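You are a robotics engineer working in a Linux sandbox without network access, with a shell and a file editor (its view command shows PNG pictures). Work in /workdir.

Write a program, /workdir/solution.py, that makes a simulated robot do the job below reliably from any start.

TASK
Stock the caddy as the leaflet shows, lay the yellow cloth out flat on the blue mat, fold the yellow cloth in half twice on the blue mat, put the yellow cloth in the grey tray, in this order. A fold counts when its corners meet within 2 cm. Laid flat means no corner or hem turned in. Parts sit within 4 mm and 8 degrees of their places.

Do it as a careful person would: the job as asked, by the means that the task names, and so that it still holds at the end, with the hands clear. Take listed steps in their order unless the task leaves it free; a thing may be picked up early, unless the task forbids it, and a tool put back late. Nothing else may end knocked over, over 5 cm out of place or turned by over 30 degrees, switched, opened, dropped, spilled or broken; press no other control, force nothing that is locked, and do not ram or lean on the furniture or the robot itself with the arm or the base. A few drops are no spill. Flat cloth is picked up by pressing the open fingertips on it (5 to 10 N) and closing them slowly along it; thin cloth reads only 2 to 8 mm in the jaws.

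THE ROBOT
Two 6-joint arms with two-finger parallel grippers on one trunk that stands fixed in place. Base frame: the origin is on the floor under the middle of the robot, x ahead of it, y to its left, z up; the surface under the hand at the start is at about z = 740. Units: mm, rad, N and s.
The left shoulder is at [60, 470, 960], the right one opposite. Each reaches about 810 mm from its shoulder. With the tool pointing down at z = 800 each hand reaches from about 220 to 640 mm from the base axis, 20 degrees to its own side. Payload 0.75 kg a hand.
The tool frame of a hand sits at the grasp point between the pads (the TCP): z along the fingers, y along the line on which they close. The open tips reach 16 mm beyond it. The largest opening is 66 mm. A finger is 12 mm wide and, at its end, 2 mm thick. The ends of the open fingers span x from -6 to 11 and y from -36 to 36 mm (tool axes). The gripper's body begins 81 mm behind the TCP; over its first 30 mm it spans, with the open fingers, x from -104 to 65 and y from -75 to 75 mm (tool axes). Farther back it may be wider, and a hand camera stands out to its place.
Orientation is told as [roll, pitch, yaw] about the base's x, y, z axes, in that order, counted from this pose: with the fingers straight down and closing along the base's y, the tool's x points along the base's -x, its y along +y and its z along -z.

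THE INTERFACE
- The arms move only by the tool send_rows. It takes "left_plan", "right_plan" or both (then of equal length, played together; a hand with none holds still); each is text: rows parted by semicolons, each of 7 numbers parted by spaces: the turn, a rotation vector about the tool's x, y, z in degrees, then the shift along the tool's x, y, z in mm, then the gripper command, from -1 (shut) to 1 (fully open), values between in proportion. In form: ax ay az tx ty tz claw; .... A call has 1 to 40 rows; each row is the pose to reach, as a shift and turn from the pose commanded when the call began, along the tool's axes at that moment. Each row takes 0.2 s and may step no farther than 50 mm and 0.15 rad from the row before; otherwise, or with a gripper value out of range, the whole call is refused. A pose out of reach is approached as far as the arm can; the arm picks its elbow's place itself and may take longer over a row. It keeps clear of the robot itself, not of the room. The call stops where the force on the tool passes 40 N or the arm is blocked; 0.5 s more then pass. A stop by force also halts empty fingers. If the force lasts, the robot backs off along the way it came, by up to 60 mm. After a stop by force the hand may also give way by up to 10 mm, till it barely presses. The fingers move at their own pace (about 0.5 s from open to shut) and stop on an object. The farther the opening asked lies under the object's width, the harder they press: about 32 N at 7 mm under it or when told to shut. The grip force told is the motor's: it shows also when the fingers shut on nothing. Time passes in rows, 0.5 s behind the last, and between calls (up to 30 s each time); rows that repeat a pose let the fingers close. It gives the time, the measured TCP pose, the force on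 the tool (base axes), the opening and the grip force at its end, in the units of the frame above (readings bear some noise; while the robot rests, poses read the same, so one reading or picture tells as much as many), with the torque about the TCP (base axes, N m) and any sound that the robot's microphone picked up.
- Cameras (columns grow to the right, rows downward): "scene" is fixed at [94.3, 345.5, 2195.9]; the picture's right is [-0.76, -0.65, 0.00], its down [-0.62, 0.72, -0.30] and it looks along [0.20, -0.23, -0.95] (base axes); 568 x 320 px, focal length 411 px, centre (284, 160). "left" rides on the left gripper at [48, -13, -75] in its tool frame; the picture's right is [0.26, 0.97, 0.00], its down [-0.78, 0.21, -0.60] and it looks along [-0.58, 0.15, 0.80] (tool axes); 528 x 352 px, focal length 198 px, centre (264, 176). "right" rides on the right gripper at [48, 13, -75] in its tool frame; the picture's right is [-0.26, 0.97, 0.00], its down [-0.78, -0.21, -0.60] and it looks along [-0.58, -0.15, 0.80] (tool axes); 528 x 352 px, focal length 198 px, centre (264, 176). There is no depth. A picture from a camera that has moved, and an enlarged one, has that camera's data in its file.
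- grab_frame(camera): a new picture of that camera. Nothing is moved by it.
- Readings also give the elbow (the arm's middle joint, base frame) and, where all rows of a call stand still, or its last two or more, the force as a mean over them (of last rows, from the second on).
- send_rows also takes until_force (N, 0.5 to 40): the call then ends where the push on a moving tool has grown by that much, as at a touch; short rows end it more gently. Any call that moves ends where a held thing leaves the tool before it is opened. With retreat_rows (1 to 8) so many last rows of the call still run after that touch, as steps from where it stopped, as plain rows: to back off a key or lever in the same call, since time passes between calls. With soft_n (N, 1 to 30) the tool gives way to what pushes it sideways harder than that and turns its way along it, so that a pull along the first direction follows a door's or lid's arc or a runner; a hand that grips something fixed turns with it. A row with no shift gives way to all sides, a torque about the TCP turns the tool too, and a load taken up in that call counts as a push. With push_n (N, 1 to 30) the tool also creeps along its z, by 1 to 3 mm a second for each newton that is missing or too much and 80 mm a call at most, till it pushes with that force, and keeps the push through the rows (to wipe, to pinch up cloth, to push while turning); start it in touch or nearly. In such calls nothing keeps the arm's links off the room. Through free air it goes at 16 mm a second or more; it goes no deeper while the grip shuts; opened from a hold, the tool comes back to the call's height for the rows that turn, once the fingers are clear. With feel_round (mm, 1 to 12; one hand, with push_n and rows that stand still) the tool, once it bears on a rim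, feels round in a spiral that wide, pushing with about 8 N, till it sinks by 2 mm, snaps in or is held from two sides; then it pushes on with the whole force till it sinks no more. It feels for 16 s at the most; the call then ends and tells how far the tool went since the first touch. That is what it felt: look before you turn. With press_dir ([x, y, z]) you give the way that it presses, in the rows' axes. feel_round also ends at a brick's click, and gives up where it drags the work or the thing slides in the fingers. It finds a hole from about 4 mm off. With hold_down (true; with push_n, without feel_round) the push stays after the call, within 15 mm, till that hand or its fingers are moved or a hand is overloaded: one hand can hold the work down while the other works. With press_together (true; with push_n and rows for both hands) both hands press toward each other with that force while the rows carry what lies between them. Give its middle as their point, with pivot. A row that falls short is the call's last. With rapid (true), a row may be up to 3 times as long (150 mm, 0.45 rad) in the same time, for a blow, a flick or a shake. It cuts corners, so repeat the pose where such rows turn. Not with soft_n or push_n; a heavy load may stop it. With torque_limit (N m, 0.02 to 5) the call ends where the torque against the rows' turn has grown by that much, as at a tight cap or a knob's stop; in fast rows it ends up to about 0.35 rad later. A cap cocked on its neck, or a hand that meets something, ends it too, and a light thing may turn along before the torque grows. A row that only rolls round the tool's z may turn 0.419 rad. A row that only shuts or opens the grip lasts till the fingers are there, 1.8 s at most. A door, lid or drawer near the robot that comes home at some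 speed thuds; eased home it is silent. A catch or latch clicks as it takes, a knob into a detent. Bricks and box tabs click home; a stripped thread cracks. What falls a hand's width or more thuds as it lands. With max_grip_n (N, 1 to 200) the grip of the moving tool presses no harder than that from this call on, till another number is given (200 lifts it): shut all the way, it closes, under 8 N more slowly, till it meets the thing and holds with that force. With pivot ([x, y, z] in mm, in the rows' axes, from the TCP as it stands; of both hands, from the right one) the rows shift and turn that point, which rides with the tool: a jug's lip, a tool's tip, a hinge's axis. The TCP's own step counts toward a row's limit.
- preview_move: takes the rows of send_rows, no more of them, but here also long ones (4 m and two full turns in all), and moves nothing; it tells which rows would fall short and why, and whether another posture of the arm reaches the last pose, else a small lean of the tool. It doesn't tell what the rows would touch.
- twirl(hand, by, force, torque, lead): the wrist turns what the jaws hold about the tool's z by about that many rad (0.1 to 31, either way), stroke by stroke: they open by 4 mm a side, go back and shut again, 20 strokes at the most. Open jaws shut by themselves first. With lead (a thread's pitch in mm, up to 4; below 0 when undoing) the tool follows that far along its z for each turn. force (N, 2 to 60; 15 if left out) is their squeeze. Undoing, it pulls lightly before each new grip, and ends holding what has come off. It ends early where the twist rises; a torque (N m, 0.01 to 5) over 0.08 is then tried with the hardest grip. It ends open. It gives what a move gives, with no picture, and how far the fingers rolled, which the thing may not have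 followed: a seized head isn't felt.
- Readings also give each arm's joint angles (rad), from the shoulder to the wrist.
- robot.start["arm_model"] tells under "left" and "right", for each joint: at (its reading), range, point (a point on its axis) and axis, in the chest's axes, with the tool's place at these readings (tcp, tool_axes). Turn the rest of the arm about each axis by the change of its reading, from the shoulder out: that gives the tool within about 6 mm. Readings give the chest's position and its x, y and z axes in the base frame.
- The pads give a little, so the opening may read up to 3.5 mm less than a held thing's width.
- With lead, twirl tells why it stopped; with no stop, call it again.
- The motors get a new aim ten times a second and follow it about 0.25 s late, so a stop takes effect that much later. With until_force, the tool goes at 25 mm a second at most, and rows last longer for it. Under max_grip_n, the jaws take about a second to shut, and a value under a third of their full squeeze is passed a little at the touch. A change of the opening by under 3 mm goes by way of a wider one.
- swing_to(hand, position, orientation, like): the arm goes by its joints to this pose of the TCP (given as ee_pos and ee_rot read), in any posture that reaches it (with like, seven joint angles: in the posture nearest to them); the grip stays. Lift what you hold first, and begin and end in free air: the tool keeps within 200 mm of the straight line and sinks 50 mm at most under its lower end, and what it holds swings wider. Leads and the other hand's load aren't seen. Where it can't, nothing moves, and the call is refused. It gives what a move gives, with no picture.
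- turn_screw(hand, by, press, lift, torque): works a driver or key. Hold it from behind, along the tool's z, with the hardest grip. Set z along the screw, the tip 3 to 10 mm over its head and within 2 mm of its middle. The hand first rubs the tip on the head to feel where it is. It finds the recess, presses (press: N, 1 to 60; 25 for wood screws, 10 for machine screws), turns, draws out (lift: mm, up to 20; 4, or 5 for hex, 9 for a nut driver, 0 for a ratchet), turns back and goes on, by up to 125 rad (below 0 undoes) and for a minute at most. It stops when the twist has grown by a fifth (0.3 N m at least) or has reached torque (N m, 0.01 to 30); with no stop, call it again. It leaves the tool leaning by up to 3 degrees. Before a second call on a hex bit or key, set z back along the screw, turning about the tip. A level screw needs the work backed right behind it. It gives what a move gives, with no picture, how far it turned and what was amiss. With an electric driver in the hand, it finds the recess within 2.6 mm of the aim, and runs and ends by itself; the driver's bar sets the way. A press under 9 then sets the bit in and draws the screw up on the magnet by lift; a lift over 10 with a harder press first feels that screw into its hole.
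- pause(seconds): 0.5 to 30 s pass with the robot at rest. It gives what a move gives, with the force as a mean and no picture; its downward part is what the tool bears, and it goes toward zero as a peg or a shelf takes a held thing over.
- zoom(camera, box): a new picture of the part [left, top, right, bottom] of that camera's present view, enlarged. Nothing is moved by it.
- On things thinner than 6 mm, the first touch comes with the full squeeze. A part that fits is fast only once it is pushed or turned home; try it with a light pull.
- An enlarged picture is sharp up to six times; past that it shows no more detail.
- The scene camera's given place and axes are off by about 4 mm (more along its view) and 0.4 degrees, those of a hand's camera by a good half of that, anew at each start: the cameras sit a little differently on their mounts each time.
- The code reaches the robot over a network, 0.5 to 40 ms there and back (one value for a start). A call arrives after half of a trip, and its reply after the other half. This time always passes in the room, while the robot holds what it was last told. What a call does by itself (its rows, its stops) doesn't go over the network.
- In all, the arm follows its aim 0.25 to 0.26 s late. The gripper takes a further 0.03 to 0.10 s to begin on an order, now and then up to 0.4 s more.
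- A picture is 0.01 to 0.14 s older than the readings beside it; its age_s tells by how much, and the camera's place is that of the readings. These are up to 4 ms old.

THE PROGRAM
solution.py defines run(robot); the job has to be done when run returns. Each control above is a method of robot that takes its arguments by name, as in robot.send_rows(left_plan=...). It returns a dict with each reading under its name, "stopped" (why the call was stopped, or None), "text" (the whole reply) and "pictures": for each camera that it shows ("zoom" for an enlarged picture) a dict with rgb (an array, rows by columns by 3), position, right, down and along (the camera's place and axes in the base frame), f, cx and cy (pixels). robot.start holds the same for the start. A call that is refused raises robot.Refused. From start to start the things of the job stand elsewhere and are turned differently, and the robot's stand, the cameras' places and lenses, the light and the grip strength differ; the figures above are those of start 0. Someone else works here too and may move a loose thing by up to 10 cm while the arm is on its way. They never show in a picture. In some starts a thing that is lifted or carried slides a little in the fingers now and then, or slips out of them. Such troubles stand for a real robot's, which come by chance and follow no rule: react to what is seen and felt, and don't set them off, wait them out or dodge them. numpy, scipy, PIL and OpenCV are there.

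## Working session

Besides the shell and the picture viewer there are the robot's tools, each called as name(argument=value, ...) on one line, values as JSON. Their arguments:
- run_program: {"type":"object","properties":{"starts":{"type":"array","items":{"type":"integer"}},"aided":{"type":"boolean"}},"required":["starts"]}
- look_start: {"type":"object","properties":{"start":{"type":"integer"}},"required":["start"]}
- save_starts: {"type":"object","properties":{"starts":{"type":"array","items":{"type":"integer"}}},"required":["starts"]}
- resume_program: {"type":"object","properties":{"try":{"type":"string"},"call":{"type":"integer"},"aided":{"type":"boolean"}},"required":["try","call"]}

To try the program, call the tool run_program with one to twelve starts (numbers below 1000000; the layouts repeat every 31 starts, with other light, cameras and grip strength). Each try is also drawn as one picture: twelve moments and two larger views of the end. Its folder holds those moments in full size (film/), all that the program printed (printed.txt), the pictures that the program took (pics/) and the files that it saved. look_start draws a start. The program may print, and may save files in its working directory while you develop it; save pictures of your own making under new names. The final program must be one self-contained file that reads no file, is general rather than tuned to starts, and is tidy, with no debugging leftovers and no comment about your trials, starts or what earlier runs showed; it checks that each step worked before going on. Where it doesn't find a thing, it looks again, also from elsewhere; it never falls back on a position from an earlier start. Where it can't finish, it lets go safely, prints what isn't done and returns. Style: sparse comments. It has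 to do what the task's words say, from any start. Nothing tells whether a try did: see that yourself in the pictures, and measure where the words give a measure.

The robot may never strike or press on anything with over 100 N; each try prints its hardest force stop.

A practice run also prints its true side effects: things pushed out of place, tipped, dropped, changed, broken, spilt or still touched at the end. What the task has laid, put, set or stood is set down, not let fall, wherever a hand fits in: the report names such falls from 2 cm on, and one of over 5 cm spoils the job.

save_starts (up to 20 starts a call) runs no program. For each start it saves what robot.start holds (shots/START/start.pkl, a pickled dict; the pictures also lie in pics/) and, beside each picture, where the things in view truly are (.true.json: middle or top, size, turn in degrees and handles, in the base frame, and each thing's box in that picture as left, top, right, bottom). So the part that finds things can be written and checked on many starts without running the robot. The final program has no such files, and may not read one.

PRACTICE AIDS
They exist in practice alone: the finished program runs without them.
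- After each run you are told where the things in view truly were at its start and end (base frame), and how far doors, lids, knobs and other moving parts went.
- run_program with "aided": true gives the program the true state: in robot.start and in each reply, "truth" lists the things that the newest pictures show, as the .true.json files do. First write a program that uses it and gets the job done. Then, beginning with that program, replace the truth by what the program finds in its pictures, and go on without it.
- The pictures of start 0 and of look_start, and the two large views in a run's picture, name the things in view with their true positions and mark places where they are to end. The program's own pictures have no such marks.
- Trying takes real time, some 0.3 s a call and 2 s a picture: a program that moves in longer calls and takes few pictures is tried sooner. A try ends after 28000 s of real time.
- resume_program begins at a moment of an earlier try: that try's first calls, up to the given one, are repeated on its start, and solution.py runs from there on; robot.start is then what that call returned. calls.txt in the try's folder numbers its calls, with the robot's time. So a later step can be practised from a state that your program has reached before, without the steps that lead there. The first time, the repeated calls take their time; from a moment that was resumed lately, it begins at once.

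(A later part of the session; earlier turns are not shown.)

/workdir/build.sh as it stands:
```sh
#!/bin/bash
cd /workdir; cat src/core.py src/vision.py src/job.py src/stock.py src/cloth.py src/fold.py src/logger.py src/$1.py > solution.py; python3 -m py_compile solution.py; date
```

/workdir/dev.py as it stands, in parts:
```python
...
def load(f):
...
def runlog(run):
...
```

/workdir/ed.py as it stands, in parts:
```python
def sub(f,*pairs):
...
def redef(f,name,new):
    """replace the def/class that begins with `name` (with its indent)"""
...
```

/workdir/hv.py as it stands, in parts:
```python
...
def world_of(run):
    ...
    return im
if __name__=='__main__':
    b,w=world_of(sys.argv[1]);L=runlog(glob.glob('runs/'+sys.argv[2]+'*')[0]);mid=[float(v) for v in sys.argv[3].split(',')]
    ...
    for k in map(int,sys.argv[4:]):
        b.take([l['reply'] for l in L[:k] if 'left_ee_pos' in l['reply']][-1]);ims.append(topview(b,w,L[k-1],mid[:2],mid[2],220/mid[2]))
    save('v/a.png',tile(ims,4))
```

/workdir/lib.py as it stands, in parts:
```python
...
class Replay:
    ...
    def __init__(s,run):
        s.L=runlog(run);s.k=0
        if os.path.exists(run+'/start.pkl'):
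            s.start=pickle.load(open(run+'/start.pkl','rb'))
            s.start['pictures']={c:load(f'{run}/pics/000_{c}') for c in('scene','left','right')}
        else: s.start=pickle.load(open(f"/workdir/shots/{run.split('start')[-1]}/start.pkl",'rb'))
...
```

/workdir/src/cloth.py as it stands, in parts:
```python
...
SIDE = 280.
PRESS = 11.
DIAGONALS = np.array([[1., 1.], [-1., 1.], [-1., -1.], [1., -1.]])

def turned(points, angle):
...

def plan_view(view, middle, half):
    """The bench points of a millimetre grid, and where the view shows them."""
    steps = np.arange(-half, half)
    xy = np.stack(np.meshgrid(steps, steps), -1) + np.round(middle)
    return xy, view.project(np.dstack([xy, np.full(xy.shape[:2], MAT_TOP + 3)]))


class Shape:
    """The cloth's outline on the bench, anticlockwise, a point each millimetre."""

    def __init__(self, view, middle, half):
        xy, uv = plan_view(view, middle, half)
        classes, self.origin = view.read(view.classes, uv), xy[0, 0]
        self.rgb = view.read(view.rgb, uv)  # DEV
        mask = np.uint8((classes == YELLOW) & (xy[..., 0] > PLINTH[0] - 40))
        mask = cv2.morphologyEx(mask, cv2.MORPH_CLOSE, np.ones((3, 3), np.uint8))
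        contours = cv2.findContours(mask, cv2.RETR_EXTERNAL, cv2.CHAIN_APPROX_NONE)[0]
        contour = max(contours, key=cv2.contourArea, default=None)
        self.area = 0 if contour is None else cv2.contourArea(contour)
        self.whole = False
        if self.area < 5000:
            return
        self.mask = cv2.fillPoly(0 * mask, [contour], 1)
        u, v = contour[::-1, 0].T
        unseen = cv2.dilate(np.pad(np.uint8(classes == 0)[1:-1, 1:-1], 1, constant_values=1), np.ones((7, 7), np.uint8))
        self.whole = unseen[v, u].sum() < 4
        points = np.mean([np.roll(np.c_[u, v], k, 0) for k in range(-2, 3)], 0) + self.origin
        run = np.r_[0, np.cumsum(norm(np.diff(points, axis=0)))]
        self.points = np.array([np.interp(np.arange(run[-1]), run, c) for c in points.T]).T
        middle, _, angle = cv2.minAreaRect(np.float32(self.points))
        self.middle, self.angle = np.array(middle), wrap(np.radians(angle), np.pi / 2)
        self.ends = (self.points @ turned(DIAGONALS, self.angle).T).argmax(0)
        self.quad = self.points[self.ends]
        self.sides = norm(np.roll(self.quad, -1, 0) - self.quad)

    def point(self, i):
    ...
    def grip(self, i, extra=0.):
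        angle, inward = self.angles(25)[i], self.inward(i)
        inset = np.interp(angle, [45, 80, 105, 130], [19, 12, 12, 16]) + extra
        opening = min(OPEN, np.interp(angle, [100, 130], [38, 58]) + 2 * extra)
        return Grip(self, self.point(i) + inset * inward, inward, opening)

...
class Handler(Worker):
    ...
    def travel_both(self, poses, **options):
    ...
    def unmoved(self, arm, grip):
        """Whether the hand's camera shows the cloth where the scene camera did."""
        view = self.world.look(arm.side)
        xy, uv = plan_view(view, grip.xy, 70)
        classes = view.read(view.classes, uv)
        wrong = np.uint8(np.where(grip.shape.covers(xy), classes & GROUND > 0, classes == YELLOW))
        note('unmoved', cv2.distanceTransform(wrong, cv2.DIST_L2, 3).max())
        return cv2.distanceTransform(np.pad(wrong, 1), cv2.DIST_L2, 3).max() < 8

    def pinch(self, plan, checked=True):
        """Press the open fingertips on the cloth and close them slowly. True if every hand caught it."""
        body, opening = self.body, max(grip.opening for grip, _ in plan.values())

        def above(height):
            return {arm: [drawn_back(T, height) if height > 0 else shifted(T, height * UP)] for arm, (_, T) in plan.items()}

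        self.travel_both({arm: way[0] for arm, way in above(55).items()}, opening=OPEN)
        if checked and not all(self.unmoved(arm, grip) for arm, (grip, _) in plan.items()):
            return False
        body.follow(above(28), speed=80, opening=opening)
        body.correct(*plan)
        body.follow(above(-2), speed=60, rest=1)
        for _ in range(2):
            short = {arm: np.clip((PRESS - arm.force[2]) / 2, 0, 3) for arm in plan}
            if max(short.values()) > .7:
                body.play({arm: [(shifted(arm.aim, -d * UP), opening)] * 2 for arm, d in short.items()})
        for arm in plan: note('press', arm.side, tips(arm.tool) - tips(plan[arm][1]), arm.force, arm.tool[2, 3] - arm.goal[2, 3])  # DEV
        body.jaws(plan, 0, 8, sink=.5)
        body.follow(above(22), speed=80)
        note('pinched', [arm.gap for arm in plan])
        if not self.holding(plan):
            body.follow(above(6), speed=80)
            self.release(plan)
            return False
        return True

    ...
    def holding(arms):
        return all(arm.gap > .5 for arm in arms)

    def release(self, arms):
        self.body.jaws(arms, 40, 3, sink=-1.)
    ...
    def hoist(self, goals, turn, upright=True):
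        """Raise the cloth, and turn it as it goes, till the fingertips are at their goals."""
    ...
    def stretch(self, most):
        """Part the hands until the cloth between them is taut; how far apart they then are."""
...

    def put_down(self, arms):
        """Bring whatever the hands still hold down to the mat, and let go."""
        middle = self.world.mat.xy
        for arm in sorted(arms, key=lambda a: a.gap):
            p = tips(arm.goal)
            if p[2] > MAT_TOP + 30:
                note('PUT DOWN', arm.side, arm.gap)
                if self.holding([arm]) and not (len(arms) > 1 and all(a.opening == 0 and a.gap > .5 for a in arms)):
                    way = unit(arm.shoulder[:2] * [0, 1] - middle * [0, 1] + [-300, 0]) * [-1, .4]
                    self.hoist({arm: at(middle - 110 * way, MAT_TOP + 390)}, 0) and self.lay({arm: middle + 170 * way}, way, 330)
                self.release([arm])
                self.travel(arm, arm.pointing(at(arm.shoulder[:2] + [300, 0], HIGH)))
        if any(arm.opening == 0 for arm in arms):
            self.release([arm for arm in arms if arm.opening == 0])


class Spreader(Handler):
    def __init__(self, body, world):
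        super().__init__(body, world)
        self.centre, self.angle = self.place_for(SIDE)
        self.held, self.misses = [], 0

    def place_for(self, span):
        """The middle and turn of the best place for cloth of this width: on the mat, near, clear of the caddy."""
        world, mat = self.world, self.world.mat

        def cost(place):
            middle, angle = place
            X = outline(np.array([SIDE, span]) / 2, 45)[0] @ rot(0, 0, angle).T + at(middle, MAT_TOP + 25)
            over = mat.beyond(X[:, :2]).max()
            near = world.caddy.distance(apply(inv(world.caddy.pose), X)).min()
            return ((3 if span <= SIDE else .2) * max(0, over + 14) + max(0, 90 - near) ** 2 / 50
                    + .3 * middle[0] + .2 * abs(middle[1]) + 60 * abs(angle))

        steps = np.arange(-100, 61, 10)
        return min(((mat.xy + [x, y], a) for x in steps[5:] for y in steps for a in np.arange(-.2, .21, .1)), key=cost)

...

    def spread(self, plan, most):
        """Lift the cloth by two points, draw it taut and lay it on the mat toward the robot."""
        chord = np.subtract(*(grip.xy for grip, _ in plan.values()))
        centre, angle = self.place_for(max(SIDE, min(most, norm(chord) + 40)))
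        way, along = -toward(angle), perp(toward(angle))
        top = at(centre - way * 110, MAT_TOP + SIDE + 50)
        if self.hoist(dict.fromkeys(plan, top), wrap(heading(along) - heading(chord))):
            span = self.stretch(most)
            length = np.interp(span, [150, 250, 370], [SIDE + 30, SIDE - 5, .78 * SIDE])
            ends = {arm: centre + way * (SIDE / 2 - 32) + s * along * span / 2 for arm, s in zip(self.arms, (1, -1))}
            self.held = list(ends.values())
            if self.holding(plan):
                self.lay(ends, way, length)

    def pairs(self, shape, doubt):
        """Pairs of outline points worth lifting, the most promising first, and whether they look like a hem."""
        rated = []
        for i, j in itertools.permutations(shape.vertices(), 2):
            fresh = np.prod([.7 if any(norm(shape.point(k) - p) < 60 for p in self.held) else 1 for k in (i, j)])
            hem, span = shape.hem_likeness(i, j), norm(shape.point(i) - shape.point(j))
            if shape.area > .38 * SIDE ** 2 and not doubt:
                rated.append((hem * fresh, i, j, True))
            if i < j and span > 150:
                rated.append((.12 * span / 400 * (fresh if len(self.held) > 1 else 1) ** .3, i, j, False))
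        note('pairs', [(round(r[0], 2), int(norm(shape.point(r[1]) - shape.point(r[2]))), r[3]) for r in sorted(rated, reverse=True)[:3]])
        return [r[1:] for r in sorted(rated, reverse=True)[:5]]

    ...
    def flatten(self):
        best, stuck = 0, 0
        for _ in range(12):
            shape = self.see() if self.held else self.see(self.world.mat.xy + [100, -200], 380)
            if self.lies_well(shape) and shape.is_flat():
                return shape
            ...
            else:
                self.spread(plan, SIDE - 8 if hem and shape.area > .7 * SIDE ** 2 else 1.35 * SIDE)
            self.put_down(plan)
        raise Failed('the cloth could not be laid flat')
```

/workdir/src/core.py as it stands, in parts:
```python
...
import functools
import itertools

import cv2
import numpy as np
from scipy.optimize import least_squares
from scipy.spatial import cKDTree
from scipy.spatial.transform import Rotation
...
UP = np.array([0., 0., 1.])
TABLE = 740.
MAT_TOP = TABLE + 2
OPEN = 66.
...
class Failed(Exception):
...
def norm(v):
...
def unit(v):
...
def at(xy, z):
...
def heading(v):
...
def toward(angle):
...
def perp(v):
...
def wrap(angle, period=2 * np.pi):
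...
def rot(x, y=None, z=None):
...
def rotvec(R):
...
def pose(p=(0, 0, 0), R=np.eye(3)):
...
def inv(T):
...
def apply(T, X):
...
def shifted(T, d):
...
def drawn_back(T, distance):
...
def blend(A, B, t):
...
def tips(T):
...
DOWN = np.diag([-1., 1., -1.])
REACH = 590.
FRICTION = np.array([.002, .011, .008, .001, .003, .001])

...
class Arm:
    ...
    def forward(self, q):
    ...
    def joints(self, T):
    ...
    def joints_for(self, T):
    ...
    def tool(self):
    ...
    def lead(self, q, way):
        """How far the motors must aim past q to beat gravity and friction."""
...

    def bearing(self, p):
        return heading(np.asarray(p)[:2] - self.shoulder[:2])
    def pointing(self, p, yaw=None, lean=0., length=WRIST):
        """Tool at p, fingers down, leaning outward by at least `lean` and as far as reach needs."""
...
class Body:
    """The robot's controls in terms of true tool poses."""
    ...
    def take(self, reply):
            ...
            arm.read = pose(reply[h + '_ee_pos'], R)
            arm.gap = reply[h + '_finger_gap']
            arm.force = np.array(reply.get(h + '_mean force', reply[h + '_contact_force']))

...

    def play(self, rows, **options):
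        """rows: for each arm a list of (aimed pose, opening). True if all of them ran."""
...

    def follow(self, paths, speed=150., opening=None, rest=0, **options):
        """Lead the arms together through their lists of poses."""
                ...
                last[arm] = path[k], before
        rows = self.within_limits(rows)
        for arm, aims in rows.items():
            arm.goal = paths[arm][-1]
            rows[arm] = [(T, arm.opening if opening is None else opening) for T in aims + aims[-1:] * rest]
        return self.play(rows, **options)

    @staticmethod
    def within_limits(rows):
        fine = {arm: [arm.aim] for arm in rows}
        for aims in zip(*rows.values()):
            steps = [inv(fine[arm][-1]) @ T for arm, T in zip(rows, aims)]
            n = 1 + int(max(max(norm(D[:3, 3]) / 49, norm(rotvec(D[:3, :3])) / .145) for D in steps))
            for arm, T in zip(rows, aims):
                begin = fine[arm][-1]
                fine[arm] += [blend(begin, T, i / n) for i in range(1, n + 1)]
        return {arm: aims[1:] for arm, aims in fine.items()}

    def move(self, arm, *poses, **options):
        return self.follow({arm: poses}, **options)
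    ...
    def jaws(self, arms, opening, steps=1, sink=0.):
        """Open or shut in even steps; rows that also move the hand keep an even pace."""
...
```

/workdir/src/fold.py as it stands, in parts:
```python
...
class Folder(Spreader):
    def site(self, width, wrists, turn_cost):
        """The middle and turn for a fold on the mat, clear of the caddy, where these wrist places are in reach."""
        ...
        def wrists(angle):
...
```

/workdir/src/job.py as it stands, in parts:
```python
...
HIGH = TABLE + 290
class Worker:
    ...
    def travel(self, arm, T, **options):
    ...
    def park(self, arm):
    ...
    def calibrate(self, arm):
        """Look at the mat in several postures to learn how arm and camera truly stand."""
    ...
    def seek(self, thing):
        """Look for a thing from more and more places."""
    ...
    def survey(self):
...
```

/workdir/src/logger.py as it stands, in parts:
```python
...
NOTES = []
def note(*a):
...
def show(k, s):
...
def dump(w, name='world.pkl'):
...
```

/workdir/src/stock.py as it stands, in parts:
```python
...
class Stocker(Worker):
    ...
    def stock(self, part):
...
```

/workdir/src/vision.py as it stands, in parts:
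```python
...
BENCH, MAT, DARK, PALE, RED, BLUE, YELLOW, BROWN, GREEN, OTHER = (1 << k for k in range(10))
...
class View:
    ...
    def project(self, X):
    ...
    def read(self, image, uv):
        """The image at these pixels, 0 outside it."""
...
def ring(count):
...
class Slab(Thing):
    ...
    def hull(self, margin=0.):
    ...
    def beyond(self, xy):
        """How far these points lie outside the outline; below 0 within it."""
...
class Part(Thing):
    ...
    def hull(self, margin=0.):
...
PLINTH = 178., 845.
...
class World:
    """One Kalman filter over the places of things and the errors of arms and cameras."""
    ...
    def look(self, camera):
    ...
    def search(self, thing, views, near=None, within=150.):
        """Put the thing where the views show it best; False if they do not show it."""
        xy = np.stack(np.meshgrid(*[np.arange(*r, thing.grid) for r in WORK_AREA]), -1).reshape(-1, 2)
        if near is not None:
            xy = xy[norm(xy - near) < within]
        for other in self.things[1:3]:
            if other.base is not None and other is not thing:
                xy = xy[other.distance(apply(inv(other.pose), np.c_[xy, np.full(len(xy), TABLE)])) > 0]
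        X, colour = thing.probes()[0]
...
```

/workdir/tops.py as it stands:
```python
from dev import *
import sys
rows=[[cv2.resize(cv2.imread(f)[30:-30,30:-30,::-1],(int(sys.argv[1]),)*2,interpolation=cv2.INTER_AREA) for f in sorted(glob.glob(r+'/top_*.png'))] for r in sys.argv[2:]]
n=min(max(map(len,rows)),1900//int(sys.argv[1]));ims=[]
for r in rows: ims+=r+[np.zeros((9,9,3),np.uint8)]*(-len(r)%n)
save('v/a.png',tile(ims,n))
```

```bash
cd /workdir
python3 - <<'P'
from ed import *
sub('core','import itertools\n','import itertools\nimport re\n','from scipy.optimize import least_squares\n','',
'FRICTION = np','STIFFNESS = np.array([43., 265., 227., 78., 37., 10.])\nFRICTION = np',
'''    def bearing(self, p):''','''    def bend_for(self, q, force):
        """How far the motors must aim past q for the fingertips to press down with this force."""
        rise = np.array([tips(self.forward(q + d))[2] for d in np.eye(6) * 1e-3]) - tips(self.forward(q))[2]
        return -force * rise / STIFFNESS

    @property
    def grips(self):
        return self.gap > self.opening + .5

    def bearing(self, p):''')
redef('core','    def play','''
    def play(self, rows):
        """rows: for each arm a list of (aimed pose, opening). True if all of them ran."""
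        gripping = [arm for arm in rows if arm.grips and rows[arm][-1][1] <= arm.opening]
        while all(rows.values()):
            rows, plans = self.within_limits(rows), {}
            for arm, steps in rows.items():
                lines = []
                for T, opening in steps[:40]:
                    D = inv(arm.aim) @ T
                    numbers = [*np.degrees(rotvec(D[:3, :3])), *D[:3, 3], 2 * opening / OPEN - 1]
                    lines.append(' '.join('%.3f' % v for v in numbers))
                plans[arm.side + '_plan'] = '; '.join(lines)
            self.take(self.robot.send_rows(**plans))
            slip = re.search(r'row (\\d+).*left the tool', self.reply['stopped'] or '')
            done = int(slip[1]) if slip else 40
            for arm, steps in rows.items():
                arm.aim, arm.opening = steps[:done][-1]
            if self.reply['stopped'] or 'out of reach' in self.reply['text']:
                for arm in rows:
                    arm.aim = arm.read
                if not (slip and all(arm.grips for arm in gripping)):
                    for arm in rows:
                        arm.goal = arm.tool
                    return False
            rows = {arm: steps[done:] for arm, steps in rows.items()}
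        return True
''')
sub('core','rest=0, **options):','rest=0):','        rows = self.within_limits(rows)\n','','return self.play(rows, **options)','return self.play(rows)')
redef('core','    def within_limits','''
    def within_limits(rows):
        fine = {arm: [(arm.aim, arm.opening)] for arm in rows}
        for row in zip(*rows.values()):
            steps = [inv(fine[arm][-1][0]) @ T for arm, (T, _) in zip(rows, row)]
            n = 1 + int(max(max(norm(D[:3, 3]) / 49, norm(rotvec(D[:3, :3])) / .145) for D in steps))
            for arm, (T, opening) in zip(rows, row):
                begin = fine[arm][-1][0]
                fine[arm] += [(blend(begin, T, i / n), opening) for i in range(1, n + 1)]
        return {arm: steps[1:] for arm, steps in fine.items()}
''')
s=open('src/core.py').read().rstrip()+'''

    def press(self, arms, stages):
        """At their goals, bear down through these stages of (force, opening), a row each."""
        rows = {}
        for arm in arms:
            q = arm.joints_for(arm.goal)
            rows[arm] = [(arm.forward(q + arm.lead(q, arm.way) + arm.bend_for(q, force)), opening)
                         for force, opening in stages]
        return self.play(rows)
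''';open('src/core.py','w').write(s)
sub('vision','''        if near is not None:
            xy = xy[norm(xy - near) < within]
''','''        if near is not None:
            xy = xy[norm(xy - near) < within]
        if isinstance(thing, (Part, Caddy)):
            xy = xy[norm(xy - self.body.left.shoulder[:2]) < 830]
''')
redef('cloth','    def __init__(self, view, middle, half)','''
    def __init__(self, views, middle, half):
        classes = 0
        for view in views:
            xy, shown = plan_view(view, middle, half)
            classes = np.where(classes, classes, shown)
        self.rgb = views[0].read(views[0].rgb, views[0].project(np.dstack([xy, 0 * shown + MAT_TOP + 3])))  # DEV
        mask = np.uint8((classes == YELLOW) & (xy[..., 0] > PLINTH[0] - 40))
        mask = cv2.morphologyEx(mask, cv2.MORPH_CLOSE, np.ones((3, 3), np.uint8))
        contours = cv2.findContours(mask, cv2.RETR_EXTERNAL, cv2.CHAIN_APPROX_NONE)[0]
        contour = max(contours, key=cv2.contourArea, default=None)
        self.origin, self.area = xy[0, 0], 0 if contour is None else cv2.contourArea(contour)
        self.found = self.area > 5000
        if not self.found:
            return
        self.mask = cv2.fillPoly(0 * mask, [contour], 1)
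        u, v = contour[::-1, 0].T
        unseen = cv2.dilate(np.pad(np.uint8(classes == 0)[1:-1, 1:-1], 1, constant_values=1), np.ones((7, 7), np.uint8))
        self.hidden = xy[v, u][unseen[v, u] > 0]
        points = np.mean([np.roll(np.c_[u, v], k, 0) for k in range(-2, 3)], 0) + self.origin
        run = np.r_[0, np.cumsum(norm(np.diff(points, axis=0)))]
        self.points = np.array([np.interp(np.arange(run[-1]), run, c) for c in points.T]).T
        middle, _, angle = cv2.minAreaRect(np.float32(self.points))
        self.middle, self.angle = np.array(middle), wrap(np.radians(angle), np.pi / 2)
        self.ends = (self.points @ turned(DIAGONALS, self.angle).T).argmax(0)
        self.quad = self.points[self.ends]
        self.sides = norm(np.roll(self.quad, -1, 0) - self.quad)
''')
redef('cloth','def plan_view','''
def plan_view(view, middle, half):
    """The bench points of a millimetre grid and their colour classes, 0 where they are hidden."""
    steps, world = np.arange(-half, half), view.world
    xy = np.stack(np.meshgrid(steps, steps), -1) + np.round(middle)
    classes = view.read(view.classes, view.project(np.dstack([xy, np.full(xy.shape[:2], MAT_TOP + 3)])))
    for thing in [world.caddy] + world.parts:
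        shade = shadow(view.pose()[:3, 3], apply(thing.pose, thing.hull(3)))
        cv2.fillConvexPoly(classes, cv2.convexHull(np.int32(shade - xy[0, 0])), 0)
    return xy, classes


def shadow(eye, X):
    return eye[:2] + (X - eye)[:, :2] * (eye[2] - TABLE) / np.maximum(eye[2] - X[:, 2:], 5)
''')
redef('cloth','    def see','''
    def out_of_sight(self, arm, area):
        """A pose in which the arm hides little of these bench points from the scene camera."""
        eye = np.array(self.body.robot.start['pictures']['scene']['position'])

        def cost(T):
            hidden = cKDTree(shadow(eye, np.vstack(arm.shape(T, OPEN)))).query(area)[0] < 45
            return hidden.sum() + norm(T[:3, 3] - arm.goal[:3, 3]) / 200

        places = [arm.shoulder[:2] + distance * toward(np.sign(arm.shoulder[1]) * turn)
                  for turn in np.arange(0, 1.3, .3) for distance in (270, 400, 520)]
        return min((arm.pointing(at(xy, HIGH - 40)) for xy in places if -760 < xy[1] < 850), key=cost)

    def see(self, middle=None, half=290):
        """The cloth's shape, from the scene camera and, where that does not show it, from the hands."""
        world, middle = self.world, self.world.mat.xy if middle is None else middle
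        area = middle + np.mgrid[-1:1:11j, -1:1:11j].reshape(2, -1).T * (half - 90)
        self.travel_both({arm: self.out_of_sight(arm, area) for arm in self.arms})
        for wider in (0, 110, 330):
            views = [world.zoom('scene', at(middle, TABLE) + ring(12) * (half + wider))]
            shape = Shape(views, middle, half + wider)
            if shape.found and norm(shape.points - middle).max() < half + wider - 6:
                break
        for arm in self.arms[::-1]:
            if not shape.found or len(shape.hidden) > 3:
                out = (shape.hidden.mean(0) if shape.found else middle) - arm.shoulder[:2]
                p = at(arm.shoulder[:2] + unit(out) * np.clip(norm(out) - 20, 260, 490), HIGH + 20)
                back = arm.goal
                self.travel(arm, arm.pointing(p, lean=-.2), opening=OPEN)
                views.append(world.look(arm.side))
                shape = Shape(views, middle, half + wider)
                self.travel(arm, back)
        show(self, shape)  # DEV
        if not shape.found:
            raise Failed('the yellow cloth was not found')
        return shape
''')
sub('cloth','''        view = self.world.look(arm.side)
        xy, uv = plan_view(view, grip.xy, 70)
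        classes = view.read(view.classes, uv)
''','''        xy, classes = plan_view(self.world.look(arm.side), grip.xy, 70)
''','''        body.follow(above(-2), speed=60, rest=1)
        for _ in range(2):
            short = {arm: np.clip((PRESS - arm.force[2]) / 2, 0, 3) for arm in plan}
            if max(short.values()) > .7:
                body.play({arm: [(shifted(arm.aim, -d * UP), opening)] * 2 for arm, d in short.items()})
''','''        body.follow(above(2), speed=60)
        body.press(plan, np.linspace((PRESS / 3, opening), (PRESS - 1, opening), 3))
''','''        body.jaws(plan, 0, 8, sink=.5)
        body.follow(above(22), speed=80)
''','''        for arm in plan:
            arm.goal = shifted(arm.goal, (arm.tool[2, 3] - arm.goal[2, 3]) * UP)
        if not body.press(plan, [*np.linspace((PRESS - 1, opening), (PRESS, 0), 9), (PRESS, 0)]):
            note('STOPPED', body.reply['stopped'])
            body.jaws(plan, 0, 3, sink=.5)
        note('shut', [(tips(arm.tool) - tips(plan[arm][1])).round(1).tolist() + [float(arm.force[2])] for arm in plan])
        body.follow(above(22), speed=80)
''','PRESS = 11.','PRESS = 10.','[drawn_back(T, height) if height > 0 else shifted(T, height * UP)]','[drawn_back(T, height)]',
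'arm.gap > .5 for arm in arms)\n\n    def release','arm.grips for arm in arms)\n\n    def release',
'''[19, 12, 12, 16]) + extra
        opening = min(OPEN, np.interp(angle, [100, 130], [38, 58])''','''[17, 10, 10, 15]) + extra
        opening = min(OPEN, np.interp(angle, [100, 130], [32, 56])''')
sub('fold','''        view = self.world.look(arm.side)
        xy, uv = plan_view(view, guess, 65)
        classes = view.read(view.classes, uv)
''','''        xy, classes = plan_view(self.world.look(arm.side), guess, 65)
''')
redef('cloth','    def lay','''
    def lay(self, ends, way, length, drag, floor=MAT_TOP):
        """Trail the hanging cloth along `way`, sinking till the fingertips lie at their ends."""
        track = [(-length - drag, length + 12), (-length + 25, length - 35), (-.6 * length, .63 * length),
                 (-.45 * length, .46 * length), (-.3 * length, .3 * length), (-.12 * length, .1 * length), (0, 8)]
        return self.lead({arm: [at(end + s * way, floor + z) for s, z in track] for arm, end in ends.items()}, speed=140)
''')
redef('cloth','    def put_down','''
    def put_down(self, arms):
        """Bring whatever the hands still hold down to the mat, and let go."""
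        high = [arm for arm in arms if tips(arm.goal)[2] > MAT_TOP + 30]
        holders = [arm for arm in high if arm.grips]
        if high: note('PUT DOWN', [(a.side, a.gap) for a in high])  # DEV
        for arm in high:
            if not arm.grips:
                self.release([arm])
                self.travel(arm, arm.pointing(at(arm.shoulder[:2] + [300, 0], HIGH)))
        if holders:
            middle = np.mean([tips(arm.goal) for arm in holders], 0)
            track = [at(self.world.mat.xy + [-60, -30], middle[2]), at(self.world.mat.xy + [70, -50], MAT_TOP + 25)]
            self.lead({arm: [p + tips(arm.goal) - middle for p in np.linspace(*track, 4)] for arm in holders})
        shut = [arm for arm in arms if arm.opening == 0]
        if shut:
            self.release(shut)
''')
redef('cloth','    def place_for','''
    def site(self, rim, angles, wrists, strict=1.):
        """The middle and turn for cloth with this rim: on the mat, clear of caddy and tray, these wrists in reach."""
        world, steps, choices = self.world, np.arange(-150, 151, 6), []
        middles = np.stack(np.meshgrid(steps, steps), -1).reshape(-1, 1, 2) + world.mat.xy
        for angle, cost in angles:
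            xy = middles + turned(rim, angle)
            cost = (cost + 3 * strict * np.maximum(world.mat.beyond(xy).max(1) + 18, 0)
                    + np.maximum(90 - world.caddy.beyond(xy).min(1), 0) ** 2 / 60
                    + np.maximum(35 - world.tray.beyond(xy).min(1), 0) ** 2 / 20 + norm(middles[:, 0] - [400, -30]) / 30)
            for arm, places in zip(self.arms, wrists(angle)):
                xy = middles + turned(places, angle)
                cost += (np.maximum(norm(xy - arm.shoulder[:2]) - 550, 0) ** 2 / 400
                         + np.maximum(PLINTH[0] + 70 - xy[..., 0], 0) ** 2 / 60
                         + np.maximum(70 - world.caddy.beyond(xy), 0) ** 2 / 100).sum(1)
            choices.append((cost.min(), middles[cost.argmin(), 0], angle))
        note('site', *min(choices, key=lambda c: c[0]))
        return min(choices, key=lambda c: c[0])[1:]
''')
redef('fold','    def site','')
sub('cloth','''        self.centre, self.angle = self.place_for(SIDE)
''','''        self.centre, self.angle = self.site(polygon(DIAGONALS * SIDE / 2), SLIGHT_TURNS,
                                            lambda _: [[(130, 130 * s), (-130, 130 * s)] for s in (1, -1)])
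''','''def plan_view''','''def polygon(corners):
    return np.linspace(corners, np.roll(corners, 1, 0), 6, endpoint=False).reshape(-1, 2)


def plan_view''','DIAGONALS = ','SLIGHT_TURNS = [(angle, 60 * abs(angle)) for angle in np.arange(-.3, .31, .1)]\nDIAGONALS = ')
redef('cloth','    def spread','''
    def spread(self, plan, most, inward=None):
        """Lift the cloth by two points, draw it taut and lay it on the mat.

        Held by a hem, it must trail on its inward side, or that hem ends turned in."""
        chord = np.subtract(*(grip.xy for grip, _ in plan.values()))
        if inward is None:
            end, angle = self.site(polygon([(0, 200), (-200, 0), (0, -200)]), SLIGHT_TURNS,
                                   lambda _: [[(0, 185)], [(0, -185)]], .1)
            way = toward(angle)
        else:
            angle = self.angle
            way = toward(angle) * np.sign(perp(chord) @ inward)
            end = self.centre + way * (SIDE / 2 - 14)
        along, longest = perp(toward(angle)), abs(end[0] - (PLINTH[0] + 15 if way[0] > 0 else self.world.mat.xy[0] + 200))
        if self.hoist(dict.fromkeys(plan, at(end - way * 220, MAT_TOP + SIDE + 60)), wrap(heading(along) - heading(chord))):
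            span = self.stretch(most)
            length = np.interp(span, [150, 250, 370], [SIDE + 25, SIDE - 8, .75 * SIDE])
            ends = {arm: end + s * along * span / 2 for arm, s in zip(self.arms, (1, -1))}
            self.held = list(ends.values())
            if self.holding(plan):
                self.lay(ends, way, length, np.clip(longest - length, 0, 70))
''')
sub('cloth','''                self.spread(plan, SIDE - 8 if hem and shape.area > .7 * SIDE ** 2 else 1.35 * SIDE)
''','''                self.spread(plan, SIDE - 10 if hem and shape.area > .7 * SIDE ** 2 else 1.35 * SIDE,
                            perp(shape.point(j) - shape.point(i)) if hem else None)
''','''            if i < j and span > 150:''','''            if i < j and span > 150 and (doubt or shape.area < .72 * SIDE ** 2):''',"(round(r[0], 2), int","(round(float(r[0]), 2), int")
P
cat > src/exp11.py <<'E'
@logged
def run(robot):
    b=Body(robot);w=World(b);k=Stocker(b,w)
    k.survey()
    for p in w.parts:
        note('=====',p.name,b.reply['time_s']);k.stock(p)
    k.park(b.left);k.calibrate(b.right);k.seek(w.tray);dump(w)
    note('===== flatten',b.reply['time_s'])
    f=Folder(b,w);f.flatten();note('===== flat',b.reply['time_s'])
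E
cat > dry.py <<'P'
# dry run: a kinematic robot that shows stored pictures
from hv import *
class Dry:
    Refused=Exception
    def __init__(s,b): s.b=b;s.start=b.robot.start;s.t=0
    def send_rows(s,**k):
        r=dict(stopped=None,text='',time_s=s.t)
        for h,a in s.b.arms.items():
            T,g=a.read,a.gap
            if h+'_plan' in k:
                v=np.array(k[h+'_plan'].split(';')[-1].split(),float);q=a.joints(a.aim@pose(v[3:6],rot(np.radians(v[:3]))));T=a.forward(q-a.lead(q,a.way));g=max(2,(v[6]+1)*33)
            r.update({h+'_ee_pos':T[:3,3],h+'_ee_rot':Rotation.from_matrix(T[:3,:3]@DOWN).as_euler('xyz'),h+'_finger_gap':g,h+'_contact_force':[0,0,0]})
        return r
    def grab_frame(s,camera,box=None):
        if camera=='scene': p=s.pic
        else:
            a=s.b.arms[camera];C=a.read@a.mount;p=dict(s.start['pictures'][camera],position=C[:3,3],right=C[:3,0],down=C[:3,1],along=C[:3,2]);p['rgb']=0*p['rgb']
        return dict(pictures={camera:p,'zoom':p})
    zoom=grab_frame
import lib
def dry(run,call):
    b,w=world_of(run);L=runlog('runs/'+run);b.take([l['reply'] for l in L[:call] if 'left_ee_pos' in l['reply']][-1])
    for a in b.arms.values(): a.aim=a.read;a.goal=a.tool
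    b.robot=Dry(b);b.robot.pic=load(L[call-1]['file']);lib.show=lambda *a:0;lib.state=lambda *a:0
    return b,w
if __name__=='__main__':
    for run,call in (('031_start10',241),('031_start13',212),('031_start5',261),('031_start12',254)):
        b,w=dry(run,call);f=Folder(b,w);NOTES.clear()
        def stop(a): Folder.put_down(f,a);raise StopIteration
        f.put_down=stop
        try: f.flatten()
        except StopIteration: pass
        print('\n'.join(n for n in NOTES if 'press' not in n and 'shut' not in n and 'room [60, 60]' not in n and 'unmoved' not in n))
P
./build.sh exp11; time python3 dry.py
```

```text
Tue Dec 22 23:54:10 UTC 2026
[0] lies 91.28 -39.00 [287.87  10.23 302.05  52.35] [150.13  79.82 109.73  99.64] [   8.97 -118.04]
[0] pairs [(0.09, 304, False), (0.09, 298, False), (0.07, 248, False)]
[0] plan 5.00 [('left', [304.0, -103.0], 0, 17, 32), ('right', [492.0, -313.0], 8, 11, 32)]
[0] pinched [2, 2]
[0] site 45.60 [551.52 -78.12] 0.00
[0] steer room [59, 60] apart inf short [0, 0] end [[0, -3, -7], [0, 1, 1]]
[0] stretch 378.00 [-0.03 -0.03 -0.09 -0.08 -0.08 -0.08 -0.08]
[0] steer room [21, 47] apart inf short [0, 0] end [[0, -4, -5], [0, 2, 0]]
[0] lies 106.94 26.67 [105.9  228.67  51.06 247.03] [101.   146.52 110.99 134.46] [  40.16 -139.66]
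[0] pairs [(0.08, 264, False), (0.07, 247, False), (0.07, 232, False)]
[0] plan 14.33 [('left', [445.0, 8.0], 0, 11, 32), ('right', [495.0, -232.0], -42, 17, 32)]
[0] pinched [2, 2]
[0] site 26.23 [547.77  47.58] -0.10
[0] stretch 378.00 [-0.09 -0.09 -0.09 -0.09 -0.09 -0.08 -0.08 -0.08 -0.08 -0.08]
[0] steer room [23, 37] apart inf short [0, 0] end [[0, -2, 0], [0, 0, -1]]
[0] lies 12.01 3.86 [165.79 376.97  37.   289.98] [176.76  61.87 144.58 164.44] [-35.62   2.58]
[0] pairs [(0.15, 274, True), (0.13, 251, True), (0.12, 393, False)]
[0] plan 3.93 [('left', [434.0, 18.0], -8, 11, 56), ('right', [298.0, -196.0], 0, 0, 37)]
[0] pinched [2, 2]
[0] stretch 378.00 [-0.11 -0.1  -0.1  -0.1  -0.1  -0.09 -0.09 -0.09 -0.09 -0.09]
[0] steer room [60, 23] apart inf short [0, 0] end [[0, 1, -2], [0, 0, 0]]
[0] lies 73.90 19.33 [128.01 301.9   16.27 245.12] [167.01 109.38 127.92 122.54] [ 58.82 -96.84]
[0] pairs [(0.09, 308, False), (0.09, 302, False), (0.05, 169, False)]
[0] plan 4.89 [('left', [392.0, -67.0], 0, 22, 32), ('right', [568.0, -296.0], 0, 0, 32)]
[0] pinched [2, 2]
[0] site 51.87 [598.86 -54.84] 0.00
[0] stretch 378.00 [-0.04 -0.04 -0.05 -0.09 -0.09 -0.09]
[0] steer room [38, 43] apart inf short [0, 0] end [[0, -12, -10], [0, 2, 0]]
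real	0m15.591s
user	0m15.398s
sys	0m0.280s
```

run_program(starts=[36,45,41,43,44,46], aided=true)

```text
start 36: the program ran to its end; ended at 618 s after 350 calls; force stops 0; side effects: none; picture: runs/032_start36/film.png
truly, at the start (base frame, mm): cleaning caddy middle [367.0, 436.0, 757.0], turned 53.0 degrees; alcohol dispenser middle [705.0, 298.0, 789.0], turned 33.0 degrees; flux remover can middle [502.0, 53.0, 804.0], turned 62.0 degrees; lacquer bottle middle [544.0, 485.0, 786.0], turned -158.0 degrees; swab tube middle [477.0, 256.0, 792.0], turned -101.0 degrees; flux bottle middle [316.0, 139.0, 792.0], turned 50.0 degrees; solder tube middle [364.0, 266.0, 780.0], turned 18.0 degrees; yellow cloth middle [591.0, -340.0, 755.0], its own corners [[544.0, -354.0, 741.0], [600.0, -425.0, 754.0], [704.0, -302.0, 741.0], [555.0, -281.0, 741.0]], 26% lying open; blue mat top [425.0, 10.0, 742.0], turned -90.0 degrees; clean tray top [358.0, -325.0, 744.0], turned -90.0 degrees; grey tray middle [358.0, -325.0, 750.0], turned -90.0 degrees
truly, at the end (base frame, mm): cleaning caddy middle [367.0, 436.0, 757.0], turned 53.0 degrees; alcohol dispenser middle [310.0, 403.0, 794.0], turned -43.0 degrees; flux remover can middle [349.0, 459.0, 807.0], turned 175.0 degrees; lacquer bottle middle [384.0, 506.0, 791.0], turned 72.0 degrees; swab tube middle [361.0, 365.0, 797.0], turned -93.0 degrees; flux bottle middle [400.0, 420.0, 795.0], turned 79.0 degrees; solder tube middle [435.0, 467.0, 785.0], turned 7.0 degrees; yellow cloth middle [377.0, 11.0, 745.0], its own corners [[436.0, 213.0, 751.0], [263.0, 9.0, 760.0], [433.0, -190.0, 753.0], [334.0, 20.0, 743.0]], 48% lying open; blue mat top [425.0, 10.0, 742.0], turned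 -90.0 degrees; clean tray top [358.0, -325.0, 744.0], turned -90.0 degrees; grey tray middle [358.0, -325.0, 750.0], turned -90.0 degrees; leaflet middle [777.0, 10.0, 873.0], turned -90.0 degrees
<run_path>.Failed: the cloth could not be laid flat

start 45: the program ran to its end; ended at 408 s after 276 calls; force stops 0; side effects: none; picture: runs/032_start45/film.png
truly, at the start (base frame, mm): cleaning caddy middle [335.0, 417.0, 757.0], turned 80.0 degrees; alcohol dispenser middle [383.0, 232.0, 789.0], turned -150.0 degrees; flux remover can middle [557.0, 330.0, 802.0], turned -53.0 degrees; lacquer bottle middle [452.0, 410.0, 786.0], turned -99.0 degrees; swab tube middle [566.0, 34.0, 794.0], turned 178.0 degrees; flux bottle middle [463.0, 266.0, 790.0], turned -80.0 degrees; solder tube middle [603.0, 207.0, 780.0], turned -58.0 degrees; yellow cloth middle [613.0, -384.0, 758.0], its own corners [[575.0, -414.0, 741.0], [633.0, -459.0, 743.0], [700.0, -308.0, 741.0], [555.0, -353.0, 746.0]], 27% lying open; blue mat top [425.0, -40.0, 742.0], turned -90.0 degrees; clean tray top [358.0, -375.0, 744.0], turned -90.0 degrees; grey tray middle [358.0, -375.0, 750.0], turned -90.0 degrees
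truly, at the end (base frame, mm): cleaning caddy middle [335.0, 417.0, 757.0], turned 80.0 degrees; alcohol dispenser middle [299.0, 361.0, 794.0], turned -137.0 degrees; flux remover can middle [310.0, 429.0, 807.0], turned -107.0 degrees; lacquer bottle middle [318.0, 486.0, 791.0], turned 169.0 degrees; swab tube middle [360.0, 351.0, 797.0], turned 64.0 degrees; flux bottle middle [371.0, 417.0, 795.0], turned -62.0 degrees; solder tube middle [382.0, 476.0, 785.0], turned -45.0 degrees; yellow cloth middle [390.0, -28.0, 744.0], its own corners [[239.0, 106.0, 746.0], [264.0, -179.0, 748.0], [530.0, -151.0, 766.0], [520.0, 119.0, 743.0]], 95% lying open; blue mat top [425.0, -40.0, 742.0], turned -90.0 degrees; clean tray top [358.0, -375.0, 744.0], turned -90.0 degrees; grey tray middle [358.0, -375.0, 750.0], turned -90.0 degrees

start 41: the program ran to its end; ended at 647 s after 369 calls; force stops 0; side effects: none; picture: runs/032_start41/film.png
truly, at the start (base frame, mm): cleaning caddy middle [376.0, 188.0, 758.0], turned 84.0 degrees; alcohol dispenser middle [496.0, 259.0, 789.0], turned 85.0 degrees; flux remover can middle [465.0, 361.0, 802.0], turned -80.0 degrees; lacquer bottle middle [290.0, 352.0, 786.0], turned -48.0 degrees; swab tube middle [489.0, 48.0, 794.0], turned 156.0 degrees; flux bottle middle [532.0, 374.0, 790.0], turned 36.0 degrees; solder tube middle [670.0, 302.0, 780.0], turned 67.0 degrees; yellow cloth middle [617.0, -385.0, 755.0], its own corners [[570.0, -421.0, 740.0], [638.0, -447.0, 741.0], [705.0, -300.0, 741.0], [569.0, -328.0, 741.0]], 27% lying open; blue mat top [425.0, -40.0, 742.0], turned -90.0 degrees; clean tray top [358.0, -375.0, 744.0], turned -90.0 degrees; grey tray middle [358.0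, -375.0, 750.0], turned -90.0 degrees
truly, at the end (base frame, mm): cleaning caddy middle [376.0, 188.0, 758.0], turned 84.0 degrees; alcohol dispenser middle [343.0, 132.0, 796.0], turned 60.0 degrees; flux remover can middle [349.0, 200.0, 809.0], turned -139.0 degrees; lacquer bottle middle [356.0, 257.0, 791.0], turned -118.0 degrees; swab tube middle [406.0, 125.0, 799.0], turned -174.0 degrees; flux bottle middle [412.0, 192.0, 796.0], turned 38.0 degrees; solder tube middle [419.0, 251.0, 786.0], turned -24.0 degrees; yellow cloth middle [431.0, -82.0, 745.0], its own corners [[371.0, -235.0, 743.0], [541.0, -200.0, 743.0], [540.0, 51.0, 760.0], [302.0, 38.0, 743.0]], 78% lying open; blue mat top [425.0, -40.0, 742.0], turned -90.0 degrees; clean tray top [358.0, -375.0, 744.0], turned -90.0 degrees; grey tray middle [358.0, -375.0, 750.0], turned -90.0 degrees; leaflet middle [792.0, -20.0, 873.0], turned -90.0 degrees
<run_path>.Failed: the cloth could not be laid flat

start 43: the program ran to its end; ended at 701 s after 428 calls; force stops 0; side effects: none; picture: runs/032_start43/film.png
truly, at the start (base frame, mm): cleaning caddy middle [408.0, 172.0, 759.0], turned 61.0 degrees; alcohol dispenser middle [322.0, 373.0, 789.0], turned -158.0 degrees; flux remover can middle [603.0, 480.0, 802.0], turned -138.0 degrees; lacquer bottle middle [726.0, 265.0, 786.0], turned 8.0 degrees; swab tube middle [688.0, 184.0, 792.0], turned -128.0 degrees; flux bottle middle [542.0, 198.0, 790.0], turned 88.0 degrees; solder tube middle [591.0, 240.0, 780.0], turned 151.0 degrees; yellow cloth middle [642.0, -370.0, 755.0], its own corners [[601.0, -399.0, 741.0], [667.0, -452.0, 753.0], [727.0, -295.0, 741.0], [583.0, -342.0, 746.0]], 28%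 lying open; blue mat top [475.0, -40.0, 742.0], turned -90.0 degrees; clean tray top [408.0, -375.0, 744.0], turned -90.0 degrees; grey tray middle [408.0, -375.0, 750.0], turned -90.0 degrees
truly, at the end (base frame, mm): cleaning caddy middle [408.0, 172.0, 759.0], turned 61.0 degrees; alcohol dispenser middle [357.0, 133.0, 796.0], turned 173.0 degrees; flux remover can middle [387.0, 193.0, 809.0], turned 135.0 degrees; lacquer bottle middle [416.0, 244.0, 792.0], turned -144.0 degrees; swab tube middle [412.0, 101.0, 800.0], turned 167.0 degrees; flux bottle middle [443.0, 162.0, 797.0], turned 64.0 degrees; solder tube middle [471.0, 214.0, 786.0], turned 143.0 degrees; yellow cloth middle [439.0, -78.0, 744.0], its own corners [[304.0, -224.0, 743.0], [577.0, -211.0, 743.0], [579.0, 53.0, 745.0], [310.0, 55.0, 745.0]], 93% lying open; blue mat top [475.0, -40.0, 742.0], turned -90.0 degrees; clean tray top [408.0, -375.0, 744.0], turned -90.0 degrees; grey tray middle [408.0, -375.0, 750.0], turned -90.0 degrees; leaflet middle [845.0, -39.0, 873.0], turned -90.0 degrees
<run_path>.Failed: the cloth could not be laid flat

start 44: the program ran to its end; ended at 645 s after 334 calls; force stops 2, the hardest at 40 N; side effects: none; picture: runs/032_start44/film.png
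truly, at the start (base frame, mm): cleaning caddy middle [360.0, 319.0, 758.0], turned 120.0 degrees; alcohol dispenser middle [431.0, 597.0, 789.0], turned -103.0 degrees; flux remover can middle [525.0, 367.0, 802.0], turned 30.0 degrees; lacquer bottle middle [596.0, 516.0, 786.0], turned 160.0 degrees; swab tube middle [506.0, 296.0, 792.0], turned 72.0 degrees; flux bottle middle [621.0, 342.0, 790.0], turned 119.0 degrees; solder tube middle [465.0, 464.0, 780.0], turned 126.0 degrees; yellow cloth middle [608.0, -252.0, 756.0], its own corners [[563.0, -282.0, 741.0], [618.0, -332.0, 752.0], [685.0, -167.0, 741.0], [555.0, -216.0, 741.0]], 26% lying open; blue mat top [425.0, 60.0, 742.0], turned -90.0 degrees; clean tray top [358.0, -275.0, 744.0], turned -90.0 degrees; grey tray middle [358.0, -275.0, 750.0], turned -90.0 degrees
truly, at the end (base frame, mm): cleaning caddy middle [360.0, 319.0, 758.0], turned 120.0 degrees; alcohol dispenser middle [369.0, 254.0, 796.0], turned -157.0 degrees; flux remover can middle [333.0, 311.0, 809.0], turned -34.0 degrees; lacquer bottle middle [304.0, 362.0, 792.0], turned 101.0 degrees; swab tube middle [423.0, 286.0, 799.0], turned 111.0 degrees; flux bottle middle [388.0, 344.0, 796.0], turned -159.0 degrees; solder tube middle [357.0, 393.0, 785.0], turned 67.0 degrees; yellow cloth middle [480.0, 36.0, 753.0], its own corners [[375.0, -30.0, 743.0], [394.0, 21.0, 743.0], [464.0, 11.0, 755.0], [529.0, 83.0, 762.0]], 32% lying open; blue mat top [425.0, 60.0, 742.0], turned -90.0 degrees; clean tray top [358.0, -275.0, 744.0], turned -90.0 degrees; leaflet middle [772.0, 122.0, 873.0], turned -87.0 degrees; grey tray middle [358.0, -275.0, 750.0], turned -90.0 degrees
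<run_path>.Failed: the cloth could not be laid flat

start 46: the program ran to its end; ended at 576 s after 350 calls; force stops 0; side effects: none; picture: runs/032_start46/film.png
truly, at the start (base frame, mm): cleaning caddy middle [358.0, 317.0, 757.0], turned -68.0 degrees; alcohol dispenser middle [390.0, 488.0, 789.0], turned 31.0 degrees; flux remover can middle [523.0, 178.0, 804.0], turned -161.0 degrees; lacquer bottle middle [506.0, 268.0, 786.0], turned -18.0 degrees; swab tube middle [640.0, 334.0, 792.0], turned -123.0 degrees; flux bottle middle [454.0, 598.0, 790.0], turned 30.0 degrees; solder tube middle [484.0, 328.0, 780.0], turned -32.0 degrees; yellow cloth middle [599.0, -329.0, 757.0], its own corners [[559.0, -355.0, 740.0], [624.0, -394.0, 754.0], [691.0, -233.0, 741.0], [550.0, -306.0, 744.0]], 22% lying open; blue mat top [425.0, 10.0, 742.0], turned -90.0 degrees; clean tray top [358.0, -325.0, 744.0], turned -90.0 degrees; grey tray middle [358.0, -325.0, 750.0], turned -90.0 degrees
truly, at the end (base frame, mm): cleaning caddy middle [358.0, 317.0, 757.0], turned -68.0 degrees; alcohol dispenser middle [360.0, 381.0, 794.0], turned 12.0 degrees; flux remover can middle [387.0, 320.0, 807.0], turned -168.0 degrees; lacquer bottle middle [409.0, 265.0, 791.0], turned 126.0 degrees; swab tube middle [301.0, 358.0, 797.0], turned -119.0 degrees; flux bottle middle [328.0, 297.0, 795.0], turned 39.0 degrees; solder tube middle [350.0, 242.0, 785.0], turned 23.0 degrees; yellow cloth middle [400.0, -31.0, 744.0], its own corners [[259.0, 109.0, 748.0], [262.0, -166.0, 754.0], [543.0, -170.0, 751.0], [538.0, 107.0, 745.0]], 96% lying open; blue mat top [425.0, 10.0, 742.0], turned -90.0 degrees; clean tray top [358.0, -325.0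, 744.0], turned -90.0 degrees; grey tray middle [358.0, -325.0, 750.0], turned -90.0 degrees
```

```bash
cd /workdir; cat > st.sh <<'E'
#!/bin/bash
cd /workdir
for r in runs/$1*; do echo $r $(grep pinched $r/notes.txt | sed 's/.*pinched//' | tr -d ' '); grep -h -e STOPPED -e 'PUT DOWN' -e SLIPPED -e GONE $r/notes.txt | cut -c1-120; done
E
chmod +x st.sh; ./st.sh 032; python3 tops.py 190 runs/032*
```

```text
runs/032_start36 [2.0] [0.0,2.4] [2.1,2.2] [2.0,2.4] [1.5,2.5] [0.0,2.4] [1.5,2.2] [2.0] [1.8,1.7] [1.8,2.8]
runs/032_start41 [2.2] [1.7,2.2] [1.7,1.8] [2.0,0.0] [2.7,1.8] [1.3,1.7] [2.1,1.7] [1.8,1.5] [2.0,2.0] [2.0,2.0] [2.2,2.4]
[22] GONE lacquer bottle
runs/032_start43 [1.5] [2.3,1.5] [1.5,1.7] [1.9,1.7] [1.5,1.3] [1.9,1.3] [1.7,0.0] [2.7,1.7] [2.9,0.0] [2.1,1.7]
runs/032_start44 [2.9] [1.8,2.7] [2.8,0.1] [25.8,2.2] [1.7,2.0] [2.0,0.0] [61.5,2.5] [2.2]
[315] PUT DOWN [('left', 0.0), ('right', 2.5)]
runs/032_start45 [2.7] [1.6,2.0] [2.0,2.0] [0.0,2.0] [1.2,2.0]
runs/032_start46 [2.2] [1.8,2.5] [2.2,1.8] [2.0,1.2] [1.8,0.0] [2.0,1.8] [1.8,1.8] [1.5,1.2] [1.8,1.8] [1.5,1.0]
```

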